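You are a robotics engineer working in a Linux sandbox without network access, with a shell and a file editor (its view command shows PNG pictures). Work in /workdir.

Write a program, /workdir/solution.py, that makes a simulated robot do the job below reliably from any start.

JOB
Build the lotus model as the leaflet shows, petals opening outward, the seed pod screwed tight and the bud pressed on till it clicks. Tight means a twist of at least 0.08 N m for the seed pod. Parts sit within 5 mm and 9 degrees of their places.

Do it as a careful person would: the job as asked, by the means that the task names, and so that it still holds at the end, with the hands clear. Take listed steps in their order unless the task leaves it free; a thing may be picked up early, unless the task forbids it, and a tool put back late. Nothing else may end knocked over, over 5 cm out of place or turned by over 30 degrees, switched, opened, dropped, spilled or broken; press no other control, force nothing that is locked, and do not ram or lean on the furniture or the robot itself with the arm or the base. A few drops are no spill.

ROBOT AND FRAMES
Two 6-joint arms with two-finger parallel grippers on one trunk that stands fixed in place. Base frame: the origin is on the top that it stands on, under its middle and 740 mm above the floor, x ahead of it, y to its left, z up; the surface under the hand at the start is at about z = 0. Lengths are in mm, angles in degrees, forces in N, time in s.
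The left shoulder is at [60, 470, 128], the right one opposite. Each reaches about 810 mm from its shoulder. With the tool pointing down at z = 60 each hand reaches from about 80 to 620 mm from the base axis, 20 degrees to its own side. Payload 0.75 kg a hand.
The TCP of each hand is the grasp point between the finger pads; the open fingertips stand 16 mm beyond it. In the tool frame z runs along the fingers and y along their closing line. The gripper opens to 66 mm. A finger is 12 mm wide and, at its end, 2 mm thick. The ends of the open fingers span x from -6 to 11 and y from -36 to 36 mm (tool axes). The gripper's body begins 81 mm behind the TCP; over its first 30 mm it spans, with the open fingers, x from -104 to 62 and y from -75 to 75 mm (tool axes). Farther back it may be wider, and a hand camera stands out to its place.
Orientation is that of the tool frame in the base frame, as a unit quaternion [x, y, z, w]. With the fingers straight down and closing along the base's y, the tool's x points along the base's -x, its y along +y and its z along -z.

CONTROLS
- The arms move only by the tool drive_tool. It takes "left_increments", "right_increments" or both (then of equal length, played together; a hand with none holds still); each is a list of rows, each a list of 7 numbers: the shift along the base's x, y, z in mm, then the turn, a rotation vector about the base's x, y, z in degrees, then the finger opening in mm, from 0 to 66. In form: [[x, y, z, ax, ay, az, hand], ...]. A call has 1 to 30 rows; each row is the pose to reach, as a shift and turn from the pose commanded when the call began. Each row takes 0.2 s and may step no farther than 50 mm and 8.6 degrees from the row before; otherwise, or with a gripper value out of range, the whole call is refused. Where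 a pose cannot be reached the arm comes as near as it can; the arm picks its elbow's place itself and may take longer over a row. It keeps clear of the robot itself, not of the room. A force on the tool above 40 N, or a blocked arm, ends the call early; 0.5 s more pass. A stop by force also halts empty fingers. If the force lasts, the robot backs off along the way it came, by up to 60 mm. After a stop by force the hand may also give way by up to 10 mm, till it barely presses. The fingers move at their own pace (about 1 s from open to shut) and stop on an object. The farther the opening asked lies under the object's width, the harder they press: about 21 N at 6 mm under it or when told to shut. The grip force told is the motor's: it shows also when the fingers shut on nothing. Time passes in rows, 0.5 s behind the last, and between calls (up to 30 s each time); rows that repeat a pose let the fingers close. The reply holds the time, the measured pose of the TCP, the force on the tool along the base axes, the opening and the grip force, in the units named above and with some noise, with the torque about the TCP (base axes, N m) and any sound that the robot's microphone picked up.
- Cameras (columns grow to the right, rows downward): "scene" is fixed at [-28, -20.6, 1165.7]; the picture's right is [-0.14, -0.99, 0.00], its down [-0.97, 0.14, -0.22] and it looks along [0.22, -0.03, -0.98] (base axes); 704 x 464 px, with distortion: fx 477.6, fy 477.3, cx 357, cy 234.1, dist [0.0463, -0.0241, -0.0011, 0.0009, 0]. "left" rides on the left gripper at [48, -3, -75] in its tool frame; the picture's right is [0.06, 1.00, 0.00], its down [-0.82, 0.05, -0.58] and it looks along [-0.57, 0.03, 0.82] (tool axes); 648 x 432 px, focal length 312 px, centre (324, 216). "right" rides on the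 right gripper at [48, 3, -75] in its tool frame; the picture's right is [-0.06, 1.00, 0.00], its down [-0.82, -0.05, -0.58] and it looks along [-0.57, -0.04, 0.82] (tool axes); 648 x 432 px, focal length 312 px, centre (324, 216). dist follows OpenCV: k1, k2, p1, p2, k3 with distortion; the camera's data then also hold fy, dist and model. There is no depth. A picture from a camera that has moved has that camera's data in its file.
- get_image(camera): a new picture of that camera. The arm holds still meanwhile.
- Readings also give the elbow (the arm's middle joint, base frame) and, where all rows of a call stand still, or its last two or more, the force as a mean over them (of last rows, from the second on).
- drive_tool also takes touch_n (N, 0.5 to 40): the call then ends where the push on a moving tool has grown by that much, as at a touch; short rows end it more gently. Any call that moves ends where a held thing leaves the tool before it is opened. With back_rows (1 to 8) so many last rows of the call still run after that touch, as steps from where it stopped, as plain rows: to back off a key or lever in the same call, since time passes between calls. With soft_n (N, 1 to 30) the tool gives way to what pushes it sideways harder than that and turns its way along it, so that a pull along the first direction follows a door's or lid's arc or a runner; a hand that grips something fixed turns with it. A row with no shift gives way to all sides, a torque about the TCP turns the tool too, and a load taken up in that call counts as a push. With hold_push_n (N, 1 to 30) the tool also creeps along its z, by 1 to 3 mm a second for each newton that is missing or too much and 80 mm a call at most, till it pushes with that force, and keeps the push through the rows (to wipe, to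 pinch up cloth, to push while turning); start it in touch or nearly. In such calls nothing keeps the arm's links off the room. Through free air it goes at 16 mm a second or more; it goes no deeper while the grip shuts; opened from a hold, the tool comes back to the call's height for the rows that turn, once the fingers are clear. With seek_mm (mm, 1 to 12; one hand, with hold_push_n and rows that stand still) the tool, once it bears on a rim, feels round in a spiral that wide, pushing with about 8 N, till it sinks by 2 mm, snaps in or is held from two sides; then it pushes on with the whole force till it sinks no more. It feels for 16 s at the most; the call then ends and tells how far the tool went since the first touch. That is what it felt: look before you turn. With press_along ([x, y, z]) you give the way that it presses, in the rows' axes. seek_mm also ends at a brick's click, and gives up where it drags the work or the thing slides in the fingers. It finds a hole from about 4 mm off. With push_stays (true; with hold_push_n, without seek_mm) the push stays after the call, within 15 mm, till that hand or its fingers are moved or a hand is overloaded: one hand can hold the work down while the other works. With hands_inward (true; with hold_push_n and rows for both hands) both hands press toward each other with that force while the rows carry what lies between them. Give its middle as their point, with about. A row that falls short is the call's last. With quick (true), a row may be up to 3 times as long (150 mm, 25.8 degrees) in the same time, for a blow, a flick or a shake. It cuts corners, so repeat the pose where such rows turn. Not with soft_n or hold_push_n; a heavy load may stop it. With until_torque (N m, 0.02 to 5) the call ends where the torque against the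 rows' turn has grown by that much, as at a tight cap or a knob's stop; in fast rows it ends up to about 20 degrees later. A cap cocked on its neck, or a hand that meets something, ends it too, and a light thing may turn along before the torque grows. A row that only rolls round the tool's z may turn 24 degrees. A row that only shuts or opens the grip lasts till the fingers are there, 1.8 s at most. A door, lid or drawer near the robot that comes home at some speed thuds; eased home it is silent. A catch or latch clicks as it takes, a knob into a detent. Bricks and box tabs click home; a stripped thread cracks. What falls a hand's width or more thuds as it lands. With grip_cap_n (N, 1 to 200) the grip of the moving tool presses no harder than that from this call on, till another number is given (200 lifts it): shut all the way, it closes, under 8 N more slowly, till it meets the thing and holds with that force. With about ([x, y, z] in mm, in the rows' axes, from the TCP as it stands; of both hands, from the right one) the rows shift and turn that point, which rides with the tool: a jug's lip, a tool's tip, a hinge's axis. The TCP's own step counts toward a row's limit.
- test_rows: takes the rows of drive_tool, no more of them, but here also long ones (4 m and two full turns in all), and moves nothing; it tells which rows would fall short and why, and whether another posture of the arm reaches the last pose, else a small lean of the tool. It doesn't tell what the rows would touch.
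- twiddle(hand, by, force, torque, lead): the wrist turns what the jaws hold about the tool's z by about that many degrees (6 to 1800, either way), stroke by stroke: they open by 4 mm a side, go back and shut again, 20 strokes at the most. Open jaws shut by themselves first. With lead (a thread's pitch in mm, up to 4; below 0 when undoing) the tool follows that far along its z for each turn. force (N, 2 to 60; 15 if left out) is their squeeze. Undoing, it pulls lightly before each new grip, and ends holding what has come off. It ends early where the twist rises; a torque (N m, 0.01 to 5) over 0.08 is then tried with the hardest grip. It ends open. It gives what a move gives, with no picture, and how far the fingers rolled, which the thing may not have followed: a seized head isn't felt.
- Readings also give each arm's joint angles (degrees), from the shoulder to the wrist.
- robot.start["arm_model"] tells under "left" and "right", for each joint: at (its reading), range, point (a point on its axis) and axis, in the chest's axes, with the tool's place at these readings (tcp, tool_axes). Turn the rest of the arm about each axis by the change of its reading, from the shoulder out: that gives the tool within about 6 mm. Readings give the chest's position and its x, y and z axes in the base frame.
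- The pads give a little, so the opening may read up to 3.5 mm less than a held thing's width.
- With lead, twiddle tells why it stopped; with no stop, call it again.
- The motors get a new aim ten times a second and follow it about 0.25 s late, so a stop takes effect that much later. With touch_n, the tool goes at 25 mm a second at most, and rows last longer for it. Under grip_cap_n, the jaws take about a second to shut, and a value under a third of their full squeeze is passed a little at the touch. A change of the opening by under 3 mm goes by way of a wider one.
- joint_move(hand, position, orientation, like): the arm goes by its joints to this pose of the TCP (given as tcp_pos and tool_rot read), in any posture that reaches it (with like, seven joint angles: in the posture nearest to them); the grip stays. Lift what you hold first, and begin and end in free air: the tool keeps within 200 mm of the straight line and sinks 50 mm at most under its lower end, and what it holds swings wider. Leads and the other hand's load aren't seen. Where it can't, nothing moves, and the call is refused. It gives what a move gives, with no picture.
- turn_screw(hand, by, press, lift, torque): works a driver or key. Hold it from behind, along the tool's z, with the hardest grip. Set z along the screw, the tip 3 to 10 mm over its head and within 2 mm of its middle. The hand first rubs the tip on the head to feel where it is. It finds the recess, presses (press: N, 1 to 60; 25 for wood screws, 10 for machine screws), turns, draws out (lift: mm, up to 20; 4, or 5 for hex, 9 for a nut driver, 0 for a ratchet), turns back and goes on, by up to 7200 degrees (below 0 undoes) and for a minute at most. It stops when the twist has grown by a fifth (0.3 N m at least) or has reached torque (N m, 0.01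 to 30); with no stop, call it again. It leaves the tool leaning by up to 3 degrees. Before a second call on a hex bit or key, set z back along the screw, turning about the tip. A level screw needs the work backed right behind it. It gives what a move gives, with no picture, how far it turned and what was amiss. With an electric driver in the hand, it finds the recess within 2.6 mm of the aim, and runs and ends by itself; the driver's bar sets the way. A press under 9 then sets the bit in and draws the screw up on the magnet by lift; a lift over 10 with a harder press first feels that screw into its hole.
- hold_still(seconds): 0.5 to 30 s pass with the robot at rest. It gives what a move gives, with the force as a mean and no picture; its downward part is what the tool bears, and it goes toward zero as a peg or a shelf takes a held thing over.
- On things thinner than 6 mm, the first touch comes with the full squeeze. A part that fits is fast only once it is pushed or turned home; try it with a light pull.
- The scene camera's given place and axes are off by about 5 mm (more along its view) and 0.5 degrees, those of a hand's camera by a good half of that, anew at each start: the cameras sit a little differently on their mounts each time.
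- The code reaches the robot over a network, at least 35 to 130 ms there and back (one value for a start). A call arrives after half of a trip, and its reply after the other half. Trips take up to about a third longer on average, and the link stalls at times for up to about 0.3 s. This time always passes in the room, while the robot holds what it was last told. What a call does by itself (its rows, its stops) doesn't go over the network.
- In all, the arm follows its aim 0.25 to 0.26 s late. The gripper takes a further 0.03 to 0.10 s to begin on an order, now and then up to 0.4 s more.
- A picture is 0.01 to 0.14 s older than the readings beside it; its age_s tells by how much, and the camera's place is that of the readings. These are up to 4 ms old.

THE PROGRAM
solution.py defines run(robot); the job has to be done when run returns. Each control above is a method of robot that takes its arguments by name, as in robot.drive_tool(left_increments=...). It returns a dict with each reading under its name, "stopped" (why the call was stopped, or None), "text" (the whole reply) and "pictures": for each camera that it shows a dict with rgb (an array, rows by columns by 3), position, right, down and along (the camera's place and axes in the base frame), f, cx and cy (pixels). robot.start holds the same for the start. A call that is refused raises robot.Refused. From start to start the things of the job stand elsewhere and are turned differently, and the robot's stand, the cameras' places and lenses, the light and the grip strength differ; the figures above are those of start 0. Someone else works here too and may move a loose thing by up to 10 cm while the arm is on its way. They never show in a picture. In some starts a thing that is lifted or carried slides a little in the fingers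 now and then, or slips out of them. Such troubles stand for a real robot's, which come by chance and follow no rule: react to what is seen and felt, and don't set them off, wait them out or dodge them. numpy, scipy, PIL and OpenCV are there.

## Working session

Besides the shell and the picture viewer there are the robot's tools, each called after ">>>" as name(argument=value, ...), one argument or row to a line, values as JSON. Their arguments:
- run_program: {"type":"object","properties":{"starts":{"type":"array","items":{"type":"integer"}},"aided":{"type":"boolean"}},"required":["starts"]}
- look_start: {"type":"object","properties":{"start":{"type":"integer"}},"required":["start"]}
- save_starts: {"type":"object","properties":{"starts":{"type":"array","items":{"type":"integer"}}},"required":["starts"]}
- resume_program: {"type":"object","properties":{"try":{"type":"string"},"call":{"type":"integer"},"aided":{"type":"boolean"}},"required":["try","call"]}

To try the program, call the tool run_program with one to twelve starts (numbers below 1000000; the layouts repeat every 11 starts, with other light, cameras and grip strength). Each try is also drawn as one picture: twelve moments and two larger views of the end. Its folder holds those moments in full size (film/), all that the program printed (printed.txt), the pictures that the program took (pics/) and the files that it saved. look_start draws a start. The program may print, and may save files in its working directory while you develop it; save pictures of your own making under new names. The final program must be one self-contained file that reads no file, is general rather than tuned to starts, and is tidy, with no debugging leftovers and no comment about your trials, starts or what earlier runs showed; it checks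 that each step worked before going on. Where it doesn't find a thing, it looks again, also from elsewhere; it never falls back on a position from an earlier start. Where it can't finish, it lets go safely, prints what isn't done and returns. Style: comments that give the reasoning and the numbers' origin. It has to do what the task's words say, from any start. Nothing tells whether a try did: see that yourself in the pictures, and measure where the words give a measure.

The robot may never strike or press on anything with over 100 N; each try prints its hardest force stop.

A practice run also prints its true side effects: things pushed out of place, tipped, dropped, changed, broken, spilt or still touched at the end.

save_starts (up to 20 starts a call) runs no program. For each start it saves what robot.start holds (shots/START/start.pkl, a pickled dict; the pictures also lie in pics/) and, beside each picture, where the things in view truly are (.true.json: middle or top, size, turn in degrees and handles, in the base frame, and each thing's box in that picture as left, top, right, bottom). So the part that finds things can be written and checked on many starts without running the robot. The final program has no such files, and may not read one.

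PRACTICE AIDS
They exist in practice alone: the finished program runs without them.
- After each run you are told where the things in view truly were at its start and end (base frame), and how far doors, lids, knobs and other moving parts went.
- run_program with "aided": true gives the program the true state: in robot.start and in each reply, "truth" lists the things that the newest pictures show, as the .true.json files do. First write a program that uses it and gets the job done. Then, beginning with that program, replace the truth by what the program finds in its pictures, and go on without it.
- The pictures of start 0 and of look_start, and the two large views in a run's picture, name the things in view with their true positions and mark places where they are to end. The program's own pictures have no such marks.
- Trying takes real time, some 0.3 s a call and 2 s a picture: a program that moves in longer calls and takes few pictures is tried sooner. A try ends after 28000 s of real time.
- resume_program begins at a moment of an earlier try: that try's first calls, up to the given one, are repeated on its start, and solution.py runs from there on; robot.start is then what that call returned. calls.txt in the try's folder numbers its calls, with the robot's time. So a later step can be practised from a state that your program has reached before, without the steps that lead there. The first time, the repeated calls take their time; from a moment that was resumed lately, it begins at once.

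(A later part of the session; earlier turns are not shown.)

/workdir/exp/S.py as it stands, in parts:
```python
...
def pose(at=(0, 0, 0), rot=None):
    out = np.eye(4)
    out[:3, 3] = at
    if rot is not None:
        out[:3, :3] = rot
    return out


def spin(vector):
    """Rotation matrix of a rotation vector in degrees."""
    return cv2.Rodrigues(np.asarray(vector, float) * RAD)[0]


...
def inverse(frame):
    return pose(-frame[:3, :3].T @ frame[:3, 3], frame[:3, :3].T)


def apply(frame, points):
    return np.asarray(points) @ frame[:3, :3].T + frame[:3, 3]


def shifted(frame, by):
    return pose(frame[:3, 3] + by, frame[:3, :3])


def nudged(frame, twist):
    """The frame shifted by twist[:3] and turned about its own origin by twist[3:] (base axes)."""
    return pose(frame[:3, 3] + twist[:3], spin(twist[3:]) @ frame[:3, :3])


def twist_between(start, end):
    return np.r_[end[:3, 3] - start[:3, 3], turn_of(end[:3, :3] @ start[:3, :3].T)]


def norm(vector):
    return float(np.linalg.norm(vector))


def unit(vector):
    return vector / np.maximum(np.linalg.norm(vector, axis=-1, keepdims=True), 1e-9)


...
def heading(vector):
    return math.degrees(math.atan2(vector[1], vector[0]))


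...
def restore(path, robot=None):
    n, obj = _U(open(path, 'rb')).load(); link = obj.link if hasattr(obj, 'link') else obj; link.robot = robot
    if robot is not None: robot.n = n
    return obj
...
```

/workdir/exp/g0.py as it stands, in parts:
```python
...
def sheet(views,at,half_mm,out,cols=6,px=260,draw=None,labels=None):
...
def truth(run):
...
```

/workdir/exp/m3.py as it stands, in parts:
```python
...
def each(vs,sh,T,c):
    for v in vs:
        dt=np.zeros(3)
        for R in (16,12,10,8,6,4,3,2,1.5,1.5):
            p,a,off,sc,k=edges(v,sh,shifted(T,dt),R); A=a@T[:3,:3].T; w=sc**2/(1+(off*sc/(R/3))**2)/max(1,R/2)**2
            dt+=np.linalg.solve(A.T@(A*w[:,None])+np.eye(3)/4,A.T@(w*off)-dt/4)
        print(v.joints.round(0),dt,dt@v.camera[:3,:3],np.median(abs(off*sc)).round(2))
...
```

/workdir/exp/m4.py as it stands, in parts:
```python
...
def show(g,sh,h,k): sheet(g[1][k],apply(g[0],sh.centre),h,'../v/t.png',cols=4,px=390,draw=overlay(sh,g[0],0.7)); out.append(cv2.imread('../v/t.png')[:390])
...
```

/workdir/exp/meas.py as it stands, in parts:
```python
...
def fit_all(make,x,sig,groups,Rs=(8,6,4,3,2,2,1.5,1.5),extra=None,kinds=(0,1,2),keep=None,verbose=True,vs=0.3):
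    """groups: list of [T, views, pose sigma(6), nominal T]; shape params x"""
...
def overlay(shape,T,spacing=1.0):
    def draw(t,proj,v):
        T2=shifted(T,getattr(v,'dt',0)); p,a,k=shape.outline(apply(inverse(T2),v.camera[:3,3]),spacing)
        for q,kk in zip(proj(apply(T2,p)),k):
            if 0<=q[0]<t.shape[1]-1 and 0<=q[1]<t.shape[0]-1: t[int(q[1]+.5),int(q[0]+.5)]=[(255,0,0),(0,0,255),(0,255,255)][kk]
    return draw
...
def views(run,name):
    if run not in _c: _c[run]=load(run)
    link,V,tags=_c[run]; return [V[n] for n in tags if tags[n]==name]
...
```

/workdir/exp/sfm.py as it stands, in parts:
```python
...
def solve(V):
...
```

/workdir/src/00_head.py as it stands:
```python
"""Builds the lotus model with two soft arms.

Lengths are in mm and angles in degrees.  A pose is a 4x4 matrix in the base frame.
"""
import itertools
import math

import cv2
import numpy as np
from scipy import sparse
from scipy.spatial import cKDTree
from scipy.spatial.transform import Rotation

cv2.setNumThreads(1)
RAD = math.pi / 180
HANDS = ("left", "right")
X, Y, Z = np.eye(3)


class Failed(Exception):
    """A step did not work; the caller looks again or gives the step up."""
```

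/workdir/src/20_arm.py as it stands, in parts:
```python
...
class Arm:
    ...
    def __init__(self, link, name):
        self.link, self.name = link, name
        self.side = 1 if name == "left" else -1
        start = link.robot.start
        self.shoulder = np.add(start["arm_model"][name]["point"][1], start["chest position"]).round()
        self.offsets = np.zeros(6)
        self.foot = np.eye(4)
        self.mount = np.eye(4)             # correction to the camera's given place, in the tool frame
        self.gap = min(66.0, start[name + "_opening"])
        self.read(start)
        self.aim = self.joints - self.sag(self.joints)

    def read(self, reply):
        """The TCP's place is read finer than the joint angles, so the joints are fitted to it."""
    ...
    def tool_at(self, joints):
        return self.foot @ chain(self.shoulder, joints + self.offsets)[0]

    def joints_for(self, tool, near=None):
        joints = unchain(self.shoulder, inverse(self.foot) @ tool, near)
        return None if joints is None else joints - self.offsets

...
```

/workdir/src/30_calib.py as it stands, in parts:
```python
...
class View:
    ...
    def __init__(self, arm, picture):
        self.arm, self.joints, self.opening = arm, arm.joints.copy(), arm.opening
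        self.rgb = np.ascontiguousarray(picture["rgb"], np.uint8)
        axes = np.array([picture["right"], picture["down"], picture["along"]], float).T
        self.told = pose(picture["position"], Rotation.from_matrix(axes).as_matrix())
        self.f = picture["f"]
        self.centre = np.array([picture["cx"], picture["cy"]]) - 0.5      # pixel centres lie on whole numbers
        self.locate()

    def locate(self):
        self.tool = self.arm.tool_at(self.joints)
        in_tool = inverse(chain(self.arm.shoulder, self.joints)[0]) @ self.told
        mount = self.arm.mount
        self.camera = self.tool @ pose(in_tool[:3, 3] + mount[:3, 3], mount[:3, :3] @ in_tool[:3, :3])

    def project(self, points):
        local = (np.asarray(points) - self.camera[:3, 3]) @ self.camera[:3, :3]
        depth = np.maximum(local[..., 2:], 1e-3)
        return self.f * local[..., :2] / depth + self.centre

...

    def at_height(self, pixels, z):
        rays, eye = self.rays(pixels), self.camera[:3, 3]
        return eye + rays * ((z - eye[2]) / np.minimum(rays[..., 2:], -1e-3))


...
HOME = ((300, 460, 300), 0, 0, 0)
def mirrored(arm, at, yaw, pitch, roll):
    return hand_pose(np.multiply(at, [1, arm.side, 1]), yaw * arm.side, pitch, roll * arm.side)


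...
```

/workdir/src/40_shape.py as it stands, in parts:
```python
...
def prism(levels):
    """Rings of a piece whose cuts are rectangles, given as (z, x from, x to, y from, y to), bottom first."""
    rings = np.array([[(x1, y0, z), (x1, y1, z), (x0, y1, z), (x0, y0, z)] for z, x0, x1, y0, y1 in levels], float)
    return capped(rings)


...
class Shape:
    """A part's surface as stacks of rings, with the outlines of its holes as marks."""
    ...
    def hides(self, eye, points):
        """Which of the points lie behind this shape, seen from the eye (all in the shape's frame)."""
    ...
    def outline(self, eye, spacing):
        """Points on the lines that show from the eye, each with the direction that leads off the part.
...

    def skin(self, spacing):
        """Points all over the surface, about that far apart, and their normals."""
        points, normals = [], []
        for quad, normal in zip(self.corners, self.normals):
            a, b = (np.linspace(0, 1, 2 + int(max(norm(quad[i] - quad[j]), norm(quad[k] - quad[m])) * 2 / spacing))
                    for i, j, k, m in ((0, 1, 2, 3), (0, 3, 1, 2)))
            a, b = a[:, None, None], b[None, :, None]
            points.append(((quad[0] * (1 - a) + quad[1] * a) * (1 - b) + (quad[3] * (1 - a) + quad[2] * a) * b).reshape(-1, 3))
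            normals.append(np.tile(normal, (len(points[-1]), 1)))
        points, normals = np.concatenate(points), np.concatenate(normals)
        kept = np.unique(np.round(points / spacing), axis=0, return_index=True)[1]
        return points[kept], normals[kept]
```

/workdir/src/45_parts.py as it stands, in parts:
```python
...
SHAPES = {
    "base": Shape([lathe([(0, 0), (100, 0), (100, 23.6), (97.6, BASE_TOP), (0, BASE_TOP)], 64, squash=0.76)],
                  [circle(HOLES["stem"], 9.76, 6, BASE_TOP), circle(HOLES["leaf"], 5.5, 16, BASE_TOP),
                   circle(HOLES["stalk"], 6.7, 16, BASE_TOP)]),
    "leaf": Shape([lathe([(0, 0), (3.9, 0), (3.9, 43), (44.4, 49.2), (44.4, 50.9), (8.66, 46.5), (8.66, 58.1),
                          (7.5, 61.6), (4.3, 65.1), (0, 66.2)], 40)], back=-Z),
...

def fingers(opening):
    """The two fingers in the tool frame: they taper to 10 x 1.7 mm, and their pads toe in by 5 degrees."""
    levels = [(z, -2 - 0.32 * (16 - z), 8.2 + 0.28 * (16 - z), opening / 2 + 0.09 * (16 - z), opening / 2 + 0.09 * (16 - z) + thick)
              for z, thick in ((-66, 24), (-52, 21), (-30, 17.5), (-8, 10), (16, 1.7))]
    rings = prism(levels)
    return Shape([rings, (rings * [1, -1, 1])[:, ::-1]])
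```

View /workdir/v/a.png

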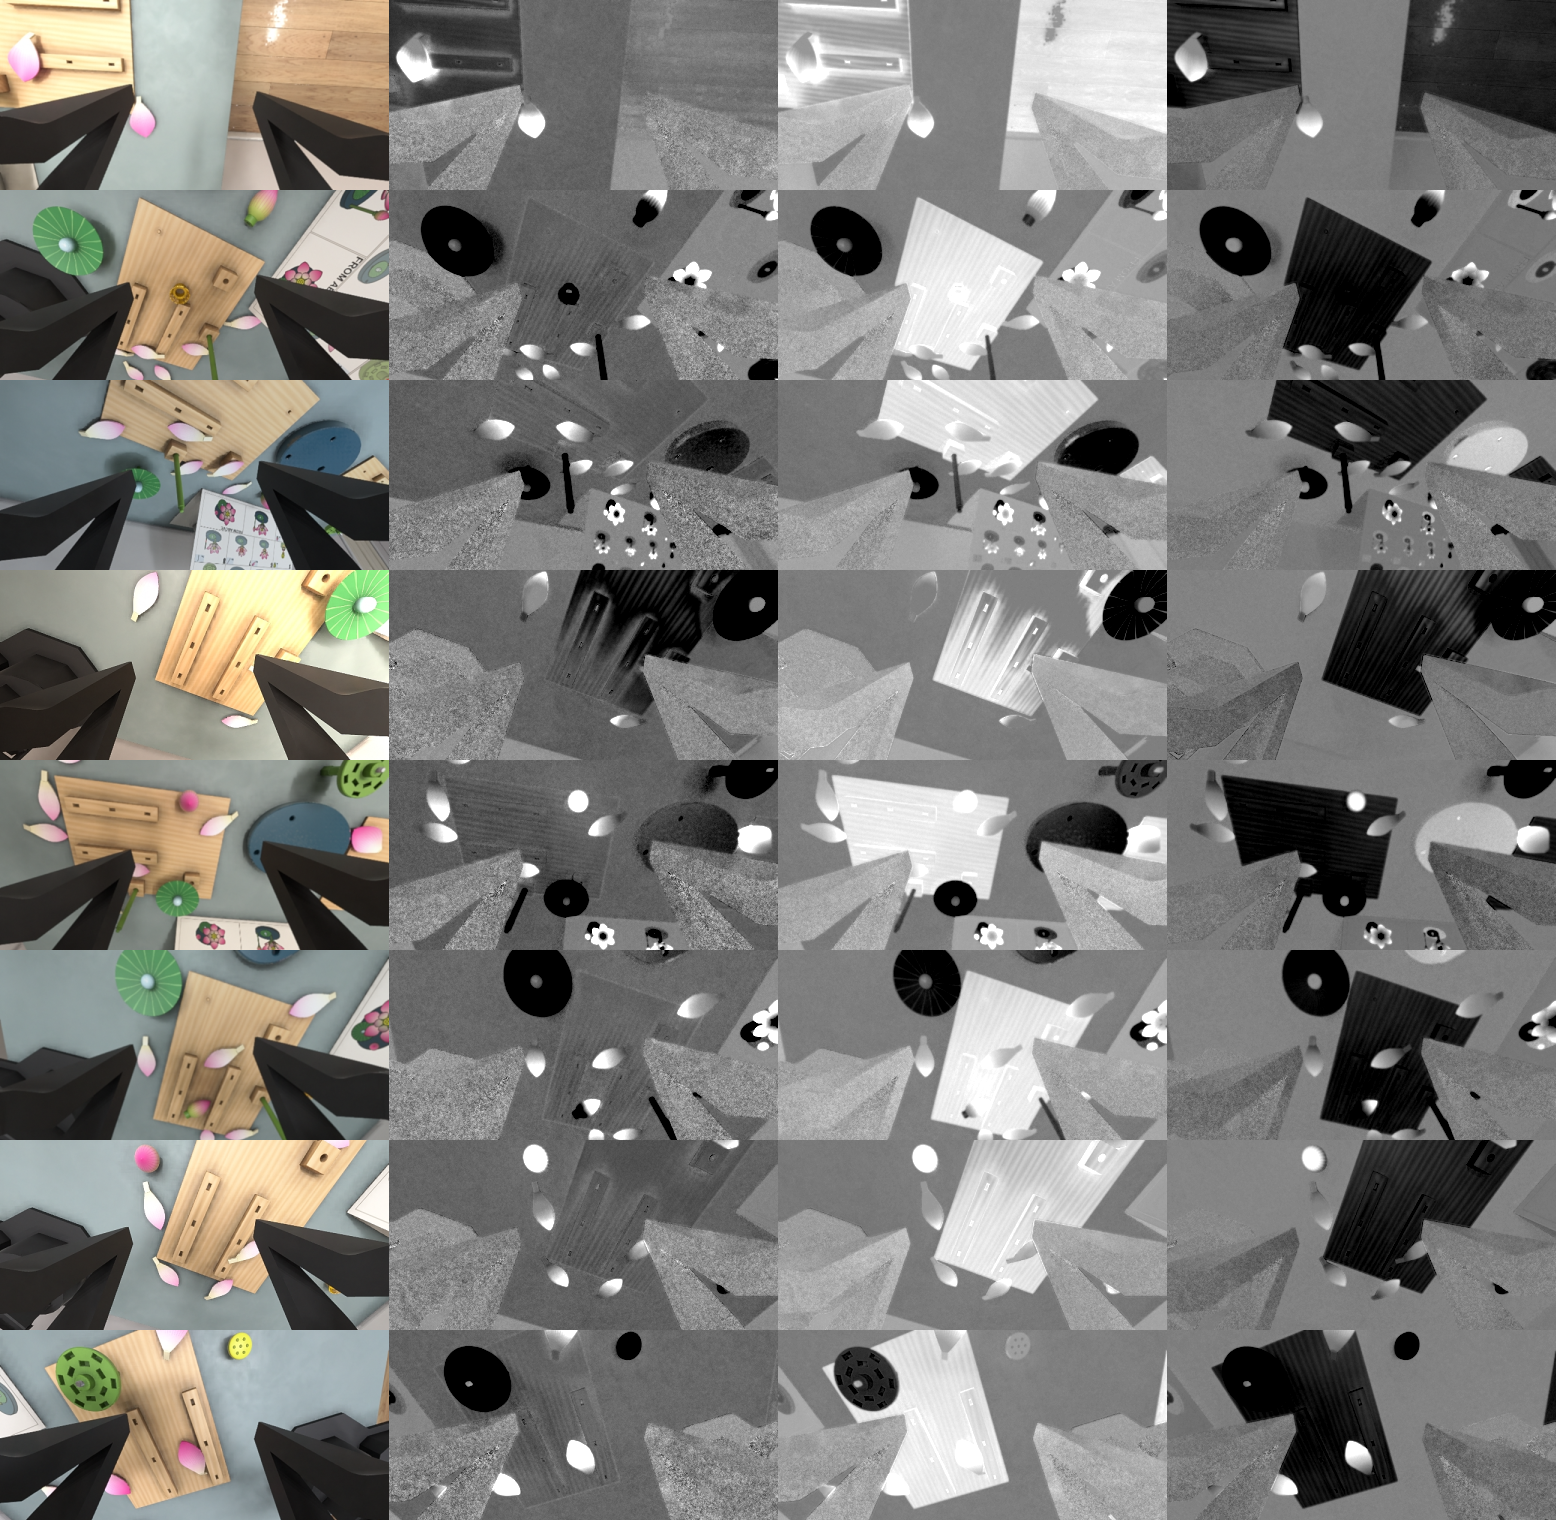

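```bash
cd /workdir && python3 - <<'E'
import re
s=open('src/30_calib.py').read()
s=s.replace('''        self.arm, self.joints, self.opening = arm, arm.joints.copy(), arm.opening
''','''        self.arm, self.joints = arm, arm.joints.copy()
        self.hands = {each: (each.joints.copy(), each.opening) for each in arm.link.arms}
        self.white = None
''')
s=s.replace('''        self.tool = self.arm.tool_at(self.joints)
''','''        self.tools = {arm: arm.tool_at(joints) for arm, (joints, _) in self.hands.items()}
        self.tool = self.tools[self.arm]
''')
s=s.replace('''mount[:3, :3] @ in_tool[:3, :3])
''','''mount[:3, :3] @ in_tool[:3, :3])
        self.eye = self.camera[:3, 3]
''')
s=s.replace('''    def at_height(self, pixels, z):
        rays, eye = self.rays(pixels), self.camera[:3, 3]
        return eye + rays * ((z - eye[2]) / np.minimum(rays[..., 2:], -1e-3))
''','''    def frames(self, points, border=3):
        """Which of the points fall inside the picture."""
        pixels = self.project(points)
        return np.all((pixels > border) & (pixels < np.array(self.rgb.shape[1::-1]) - 1 - border), axis=-1)

    def sample(self, pixels):
        pixels = np.asarray(pixels, np.float32)
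        return cv2.remap(self.rgb, pixels[..., 0], pixels[..., 1], cv2.INTER_LINEAR, borderMode=cv2.BORDER_REPLICATE)
''')
open('src/30_calib.py','w').write(s.rstrip()+'\n')
E
cat > src/50_seeing.py <<'E'


# ---------------------------------------------------------------- colours and edges

def ramp(value, start, end):
    return np.clip((value - start) / (end - start), 0, 1)


def table_colour(views):
    """The table's colour to this camera.  It is the commonest greyish one, and serves as its white."""
    pixels = np.concatenate([view.rgb[5:130:5, ::5].reshape(-1, 3) for view in views]).astype(float)
    red, green, blue = np.log(pixels + 5).T
    greyish = (abs(red - green + 0.06) < 0.17) & (abs(blue - green) < 0.2) & (abs(pixels.max(1) - 142) < 98)
    return np.median(pixels[greyish], axis=0)


def view_white(view):
    """The table's colour in this picture: the exposure changes from one picture to the next."""
    if view.white is None:
        red, green, blue = np.log(view.rgb[::6, ::6].reshape(-1, 3) / view.arm.white + 0.05).T
        table = (abs(red - green) < 0.05) & (abs(blue - green) < 0.05) & (green > -0.7)
        level = np.percentile(green[table], 60) if table.sum() > 200 else 0.05
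        view.white = (view.arm.white * (math.exp(level) - 0.05)).astype(np.float32)
    return view.white


def colours(view, rgb, names):
    """How much these pixels look like each named colour, from 0 to 1.

    The measures are logarithms of ratios to the table's colour, which shade changes little.  Each ramp
    runs between what the table or the wood shows and what the parts show.
    """
    red, green, blue = np.moveaxis(np.log(rgb / view_white(view) + np.float32(0.05)), -1, 0)
    warm, cold = red - green, blue - green
    rules = {
        "petal": lambda: ramp(warm + cold + 0.3 * np.minimum(red, blue), 0.08, 0.17) * ramp(cold, -0.2, -0.1),
        "cream": lambda: ramp(blue, -0.1, 0.15) * ramp(warm, -0.03, 0.04),
        "green": lambda: ramp(warm + cold, -0.25, -0.5) * ramp(warm, 0.02, -0.1) * ramp(cold, -0.05, -0.2),
        "yellow": lambda: ramp(warm + cold, -0.2, -0.4) * ramp(warm, -0.1, -0.02) * ramp(cold, -0.35, -0.6),
        "blue": lambda: ramp(cold - warm, 0.08, 0.25),
        "wood": lambda: ramp(warm - cold, 0.15, 0.3) * ramp(abs(warm + cold + 0.1), 0.45, 0.25),
        "dark": lambda: ramp(green, -0.6, -0.8) * ramp(abs(warm - cold), 0.25, 0.15) * ramp(warm + cold, -0.4, -0.2)}
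    return [rules[name]() for name in names]


# A part's colours.  Only the first ones, up to the slash, stand out enough to search by.
PAINT = {"base": "blue /", "leaf": "green /", "stem": "green /", "stalk": "green /", "ring": "yellow /",
         "pod": "yellow /", "bud": "petal green yellow /", "large": "petal / cream", "small": "petal / cream",
         "left tray": "wood /", "right tray": "wood /", "leaflet": "cream / petal"}


class Thing:
    """A part or a fixture.  While an arm holds it, its pose is given in that arm's tool frame."""

    def __init__(self, kind, where):
        self.kind, self.pose, self.holder = kind, where, None
        self.support = 0.0

    @property
    def shape(self):
        return SHAPES[self.kind]

    @property
    def middle(self):
        return apply(self.place(), self.shape.centre)

    def place(self, view=None):
        """Its pose in the base frame, now or when the picture was taken."""
        if self.holder is None:
            return self.pose
        return (view.tools[self.holder] if view else self.holder.tool) @ self.pose


def blockers(view, things):
    """Shapes, with their poses, that may hide something in this picture."""
    hands = [(fingers(round(opening)), view.tools[arm]) for arm, (_, opening) in view.hands.items()]
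    return hands + [(thing.shape, thing.place(view)) for thing in things]


def unhidden(eye, points, shapes):
    shown = np.ones(len(points), bool)
    rays = unit(points - eye)
    for shape, where in shapes:
        middle = apply(where, shape.centre) - eye
        near = shown & (middle @ middle - np.maximum(rays @ middle, 0) ** 2 < shape.radius ** 2)
        if near.any():
            back = inverse(where)
            shown[near] = ~shape.hides(apply(back, eye), apply(back, points[near]))
    return shown


class Edges:
    """The likeliest edges in a picture near a thing's outline, three for each point of it."""

    def __init__(self, view, kind, where, shapes, reach):
        shape = SHAPES[kind]
        scale = view.f / norm(apply(where, shape.centre) - view.eye)
        points, across, sort = shape.outline(apply(inverse(where), view.eye), max(3.0 / scale, shape.radius / 28))
        points, across = apply(where, points), across @ where[:3, :3].T
        kept = view.frames(points)
        nearer = points + 2 * unit(view.eye - points)
        margin = across * 2 / scale                # an edge right beside a blocker can't be told from the blocker's
        kept[kept] = unhidden(view.eye, np.vstack([(nearer + margin)[kept], (nearer - margin)[kept]]), shapes).reshape(2, -1).all(0)
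        self.points, self.across, self.sort = points[kept], across[kept], sort[kept]
        self.count = int(kept.sum())
        if not self.count:
            return
        pixels = view.project(self.points)
        along = unit(view.project(self.points + 0.1 * np.cross(self.across, unit(self.points - view.eye))) - pixels)
        normal = along[:, ::-1] * [1, -1]
        self.scale = ((view.project(self.points + 0.1 * self.across) - pixels) * normal).sum(1) / 0.1
        normal *= np.sign(self.scale)[:, None]
        self.scale = np.abs(self.scale)
        self.reach = max(2.0, reach * float(np.median(self.scale)))
        step = max(0.5, self.reach / 12)
        steps = np.arange(-round(self.reach / step) - 6, round(self.reach / step) + 7) * step
        line = pixels[:, None] + steps[:, None] * normal[:, None]
        rgb = sum(view.sample(line + k * along[:, None]).astype(np.float32) for k in (-1, 0, 1)) / 3
        own = np.max(colours(view, rgb, PAINT[kind].replace("/", "").split()), axis=0)
        rgb /= view_white(view)
        shades = np.dstack([rgb.mean(2), rgb[..., 0] - rgb[..., 1], rgb[..., 2] - rgb[..., 1]])
        slope = (2 * (shades[:, 6:-4] - shades[:, 4:-6]) + 1.5 * (shades[:, 7:-3] - shades[:, 3:-7])) / (10 * step)
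        steep = np.linalg.norm(slope, axis=2)
        before, here, after = steep[:, :-2], steep[:, 1:-1], steep[:, 2:]
        inside, outside = (own[:, :-12] + own[:, 2:-10]) / 2, (own[:, 10:-2] + own[:, 12:]) / 2
        # Off a contour the part's colour ends; into a hole it gets darker.
        fitting = np.choose(self.sort[:, None], [(0.15 + 0.85 * inside) * (1 - 0.5 * outside), 0.1 + 0.4 * inside,
                                                 np.where(slope[:, 1:-1, 0] < 0, 1.0, 0.25)])
        weight = ((here > before) & (here >= after)) * fitting * here ** 2 / (here ** 2 + (0.02 / step) ** 2)
        offset = steps[6:-6] + step * 0.5 * (before - after) / np.minimum(before - 2 * here + after, -1e-6)
        best = np.argsort(-weight, axis=1)[:, :3]
        self.weights, self.offsets = np.take_along_axis(weight, best, 1), np.take_along_axis(offset, best, 1)

    def nearest(self, moved, spread):
        """For an outline that has moved so far (px): where each point's edge lies, and how sure that is."""
        chance = self.weights * np.exp(-0.5 * ((self.offsets - moved[:, None]) / spread) ** 2)
        total = chance.sum(1)
        return (chance * self.offsets).sum(1) / (total + 1e-9), total / (total + 0.1)


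COARSE, FINE = (9, 6, 4, 2.5, 1.5, 1), (2.5, 1.5, 1, 0.6)      # mm searched to each side, round by round


def fit(spreads, views, others, rounds=FINE, loose=()):
    """Moves things till their outlines lie on the edges in the pictures.

    `spreads` gives, per thing, how far its pose may be off (x, y, z in mm, turns about them in degrees).
    Each camera may be a little off too, those in `loose` by more.  Sets each thing's `support`, the share
    of its contour that the pictures bear out, and `seen`, the count of contour points in view.
    """
    things = list(spreads)
    size = 6 * len(things)
    firsts = [thing.pose for thing in things]
    prior = 1 / np.concatenate([spreads[thing] for thing in things]
                               + [[2.0 if view in loose else 0.25] * 3 for view in views]) ** 2
    shifts = np.zeros((len(views), 3))
    for reach in rounds:
        found = []
        for k, view in enumerate(views):
            for i, thing in enumerate(things):
                rides = thing.holder is view.arm                   # it keeps its place before this camera
                where = shifted(thing.place(view), 0 if rides else shifts[k])
                shapes = blockers(view, [other for other in {*others, *things} if other is not thing])
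                edges = Edges(view, thing.kind, where, shapes, reach)
                if edges.count:
                    axes = view.tools[thing.holder][:3, :3] if thing.holder else np.eye(3)
                    effect = np.zeros((edges.count, len(prior)))
                    effect[:, 6 * i:6 * i + 3] = edges.across @ axes
                    effect[:, 6 * i + 3:6 * i + 6] = np.cross(edges.points - where[:3, 3], edges.across) @ axes * RAD
                    effect[:, size + 3 * k:size + 3 * k + 3] = 0 if rides else edges.across
                    found.append((thing, edges, effect * edges.scale[:, None]))
        so_far = np.concatenate([twist_between(first, thing.pose) for first, thing in zip(firsts, things)] + [shifts.ravel()])
        step = np.zeros(len(prior))
        for narrowing in (0.6, 0.45, 0.35, 0.28):
            normal, target = np.diag(prior), -prior * so_far
            for _, edges, effect in found:
                spread = edges.reach * narrowing
                offset, sure = edges.nearest(effect @ step, spread)
                weighted = effect.T * sure / (0.5 + spread ** 2)
                normal, target = normal + weighted @ effect, target + weighted @ offset
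            step = np.linalg.solve(normal, target)
        for i, thing in enumerate(things):
            thing.pose = nudged(thing.pose, step[6 * i:6 * i + 6])
        shifts += step[size:].reshape(-1, 3)
    for i, thing in enumerate(things):
        borne = [(edges.nearest(effect @ step, 0.5 + 0.15 * edges.scale[:, None])[1] - 0.2)[edges.sort != 1] / 0.65
                 for owner, edges, effect in found if owner is thing]
        borne = np.clip(np.concatenate(borne + [[]]), 0, 1)
        thing.seen, thing.support = len(borne), float(borne.sum() / (len(borne) + 10))
        thing.doubt = np.linalg.inv(normal)[6 * i:6 * i + 6, 6 * i:6 * i + 6]


def best_views(views, thing, others, count):
    """The pictures that show the most of a thing."""
    def worth(view):
        points = apply(thing.place(view), thing.shape.probes)
        points = points[view.frames(points)]
        if len(points) < 3:
            return 0
        points += (view.eye - points) * 0.01
        return unhidden(view.eye, points, blockers(view, others)).sum() ** 2 / norm(points.mean(0) - view.eye) ** 1.5
    worths = np.array([worth(view) for view in views])
    return [views[k] for k in np.argsort(-worths)[:count] if worths[k] > 0.12 * worths.max()]
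E
python3 - <<'E'
s=open('/workdir/src/45_parts.py').read()
s=s.replace('def fingers(opening):','@functools.lru_cache(None)\ndef fingers(opening):')
open('/workdir/src/45_parts.py','w').write(s)
s=open('/workdir/src/00_head.py').read()
s=s.replace('import itertools','import functools\nimport itertools')
open('/workdir/src/00_head.py','w').write(s)
s=open('/workdir/src/40_shape.py').read()
s=s.replace('''    def skin(self, spacing):''','''    @functools.cached_property
    def probes(self):
        """Some thirty points spread over the surface."""
        points = self.skin(self.radius / 6)[0]
        return points[::max(1, len(points) // 30)]

    @functools.lru_cache(None)
    def skin(self, spacing):''')
open('/workdir/src/40_shape.py','w').write(s.strip('\n').join(['\n\n','\n']))
s=open('/workdir/src/20_arm.py').read()
s=s.replace('''        self.gap = min(66.0''','''        self.white = None                  # the table's colour to its camera
        self.gap = min(66.0''')
open('/workdir/src/20_arm.py','w').write(s)
E
python3 build.py && cd exp && cat > g4.py <<'E'
from g0 import *
def survey_of(s,run='009_start%d',ck='cal.ck'):
    link=restore('/workdir/runs/%s/%s'%(run%s,ck))
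    for a in link.arms: a.white=table_colour([v for v in link.views if v.arm is a])
    for v in link.views:
        if not hasattr(v,'hands'):
            v.hands={a:(v.joints if a is v.arm else a.joints_for(mirrored(a,*HOME)),66.) for a in link.arms}; v.white=None
        v.locate()
    return link
def drawer(things,others=(),spacing=1.5):
    def draw(t,proj,v):
        for th in things:
            T=th.place(v); p,a,k=th.shape.outline(apply(inverse(T),v.eye),spacing); P=apply(T,p)
            ok=unhidden(v.eye,P+2*unit(v.eye-P),blockers(v,[o for o in others if o is not th]))
            for q,kk in zip(proj(P[ok]),k[ok]):
                if 0<=q[0]<t.shape[1]-1 and 0<=q[1]<t.shape[0]-1: t[int(q[1]+.5),int(q[0]+.5)]=[(255,0,0),(0,0,255),(0,255,255)][kk]
    return draw
def whole(views,things,out,cols=3,s=.8,others=()):
    d=drawer(things,others,2.5); tiles=[]
    for v in views:
        t=cv2.resize(v.rgb,None,fx=s,fy=s); d(t,lambda p:(v.project(p)+.5)*s-.5,v); tiles.append(t)
    while len(tiles)%cols: tiles.append(np.zeros_like(tiles[0]))
    cv2.imwrite(out,np.vstack([np.hstack(tiles[i:i+cols]) for i in range(0,len(tiles),cols)])[...,::-1])
E
cat > m12.py <<'E'
from g4 import *
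import meas
# trays: origin = middle of the tray on the table
def box(x,y,a,b,z0,z1): return prism([(z,x-a/2,x+a/2,y-b/2,y+b/2) for z in (z0,z1)])
def left(p): return Shape([box(0,0,p[0],p[1],0,p[2]),box(p[3],p[5],p[6],p[7],p[2],p[8]),box(p[4],p[5],p[6],p[7],p[2],p[8]),box(p[9],p[10],p[11],p[11],p[2],p[12])])
def right(p): return Shape([box(0,0,p[0],p[1],0,p[2]),box(p[3],p[5],p[6],p[7],p[2],p[8]),box(p[4],p[5],p[6],p[7],p[2],p[8]),box(p[9],p[10],p[11],p[11],p[2],p[12]),box(p[13],p[14],p[15],p[15],p[2],p[16])])
L={s:survey_of(s) for s in (12,15,16,17,18,20)}
for name,make,x,dy,side in (('left',left,[220,300,8,-84,16,42,22,188,24,64,-112,33,28],592,0),('right',right,[220,300,8,-68,19,-54,22,152,24,64,97,30,28,86,-17,30,28],21,1)):
    G=[]
    for s,link in L.items():
        st=[t for t in truth('009_start%d'%s) if 'stalk' in t['name']][0]['centre']
        c=np.array([357,st[1]+dy,0]); vs=[v for v in link.views if v.arm is link.arms[side] and v.frames(c+Z*8) and v.project(c)[1]<250]
        G.append([pose(c),vs,[5,5,.5,.2,.2,1]])
    x=meas.fit_all(make,x,3,G,Rs=(9,7,5,4,3,2,2,1.5),kinds=(0,1))
    sheet(G[1][1][:4],G[1][0][:3,3],170,'../v/%s.png'%'ab'[side],cols=4,px=420,draw=meas.overlay(make(x),G[1][0],3))
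E
export OMP_NUM_THREADS=1 OPENBLAS_NUM_THREADS=1; python3 m12.py; python3 mont.py ../v/a.png ../v/b.png -o ../v/t.png -c 1 -s 1
```

```text
n 45784 med px 0.17 x [219.46, 299.65, 5.44, -84.97, 15.16, 41.26, 23.51, 187.62, 20.89, 60.52, -112.24, 31.66, 27.15]
  at [360.27 345.67   0.8 ] z [ 0. -0.  1.] yaw 0.2 view sd [0.21 0.23 0.1 ]
  at [352.13 342.22   1.88] z [ 0. -0.  1.] yaw -0.2 view sd [0.14 0.17 0.19]
  at [352.74 348.47   1.53] z [-0. -0.  1.] yaw 0.5 view sd [0.24 0.15 0.18]
  at [356.94 246.78   1.15] z [ 0. -0.  1.] yaw 0.5 view sd [0.14 0.19 0.15]
  at [357.03 346.96   2.62] z [-0.01 -0.    1.  ] yaw 0.4 view sd [0.21 0.09 0.24]
  at [351.27 245.82   0.62] z [ 0. -0.  1.] yaw 0.2 view sd [0.15 0.32 0.14]
n 45598 med px 0.23 x [219.55, 299.86, 2.69, -69.96, 15.25, -55.1, 23.4, 155.68, 18.09, 61.75, 98.14, 30.88, 24.38, 88.22, -19.96, 31.36, 23.94]
  at [ 361.78 -224.74    3.33] z [-0.  0.  1.] yaw 0.2 view sd [0.18 0.23 0.12]
  at [ 356.18 -228.48    2.89] z [ 0.01 -0.    1.  ] yaw 0.1 view sd [0.81 0.3  0.31]
  at [ 356.71 -221.87    4.94] z [-0.  0.  1.] yaw 0.4 view sd [0.33 0.28 0.21]
  at [ 361.21 -323.04    3.17] z [ 0. -0.  1.] yaw 0.4 view sd [0.13 0.13 0.13]
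  at [ 359.9  -222.72    3.63] z [-0.01 -0.    1.  ] yaw 0.3 view sd [0.35 0.47 0.21]
  at [ 352.85 -324.12    3.44] z [0. 0. 1.] yaw 0.2 view sd [0.09 0.19 0.17]
```

View /workdir/v/t.png

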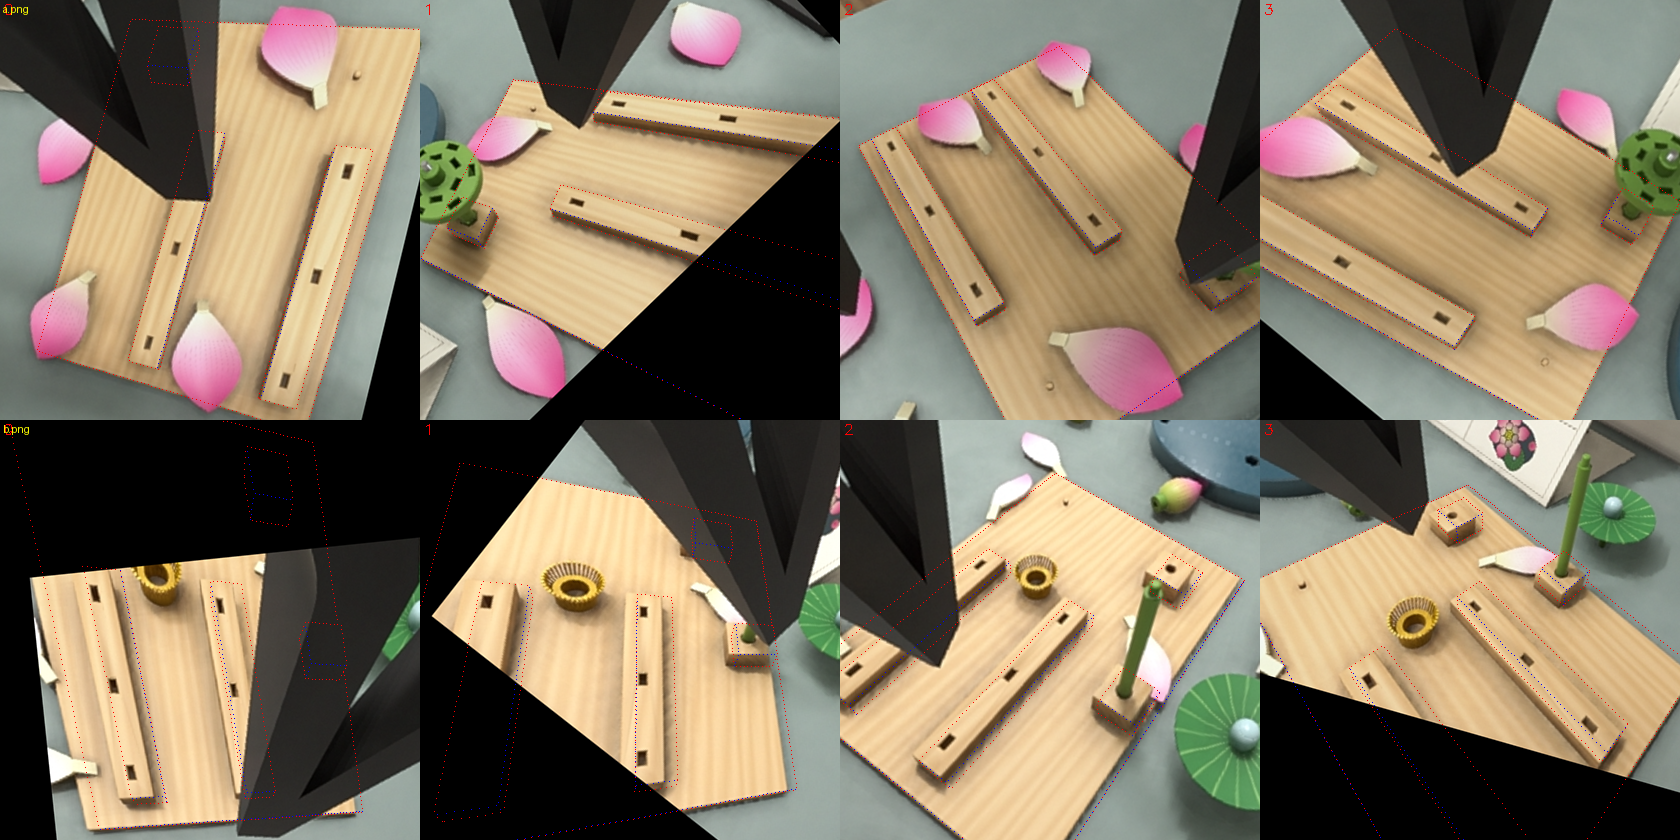

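```bash
cd /workdir/exp && export OMP_NUM_THREADS=1 OPENBLAS_NUM_THREADS=1; cat > m13.py <<'E'
from g4 import *
import meas
rng=np.random.default_rng(0); G=[]
for s in range(11,22):
    link=survey_of(s); P=link.pts; P=P[(P[:,2]>35)&(P[:,0]>400)&(P[:,0]<800)]
    best=None
    for k in range(200):
        a=P[rng.choice(len(P),3,replace=False)]; n=unit(np.cross(a[1]-a[0],a[2]-a[0])); inl=abs((P-a[0])@n)<1.5
        if best is None or inl.sum()>best.sum(): best=inl
    Q=P[best]; c=Q.mean(0); n=np.linalg.svd(Q-c,full_matrices=False)[2][2]; n*=np.sign(n[0]); yaw=heading(n); lean=-math.degrees(math.asin(n[2]))
    R=spin(Z*yaw); q=Q@R; x0=np.median(q[:,0]-q[:,2]*math.tan(lean*RAD))
    print(s%11,len(P),best.sum(),'yaw %.1f lean %.1f x0 %.1f'%(yaw,lean,x0),'y',np.percentile(q[:,1],[0,1,99,100]).round(),'z',np.percentile(q[:,2],[0,99,100]).round())
    T=pose(R@[x0,(np.percentile(q[:,1],1)+np.percentile(q[:,1],99))/2,0],R)
    if s==11: sheet([link.views[k] for k in (2,3,4,17,18,19,24,9)],apply(T,[80,0,100]),330,'../v/a.png',cols=4,px=400)
E
python3 m13.py
```

```text
0 515 508 yaw -0.5 lean 30.0 x0 440.1 y [-299. -288.   93.  101.] z [ 36. 262. 262.]
1 479 459 yaw 0.8 lean 30.1 x0 526.2 y [-124. -108.  277.  278.] z [ 36. 256. 261.]
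2 552 533 yaw 0.3 lean 29.8 x0 520.5 y [-244. -230.  158.  166.] z [ 35. 262. 265.]
3 230 211 yaw -0.6 lean 30.3 x0 521.5 y [-131. -106.  256.  262.] z [ 35. 255. 255.]
4 404 382 yaw 0.2 lean 30.1 x0 509.4 y [-158. -145.  244.  252.] z [ 36. 257. 261.]
5 269 251 yaw 0.3 lean 29.9 x0 518.5 y [-140. -134.  253.  260.] z [ 38. 259. 259.]
6 592 571 yaw 2.7 lean 30.2 x0 523.7 y [-266. -256.  136.  144.] z [ 36. 259. 260.]
7 328 312 yaw 2.1 lean 29.7 x0 522.3 y [-159. -139.  247.  251.] z [ 38. 260. 263.]
8 384 362 yaw -2.5 lean 30.1 x0 515.3 y [-138. -129.  269.  272.] z [ 37. 257. 261.]
9 472 439 yaw -4.6 lean 30.2 x0 499.4 y [-158. -151.  248.  252.] z [ 36. 256. 257.]
10 359 349 yaw 0.4 lean 30.0 x0 518.3 y [-193. -175.  211.  217.] z [ 37. 258. 261.]
```

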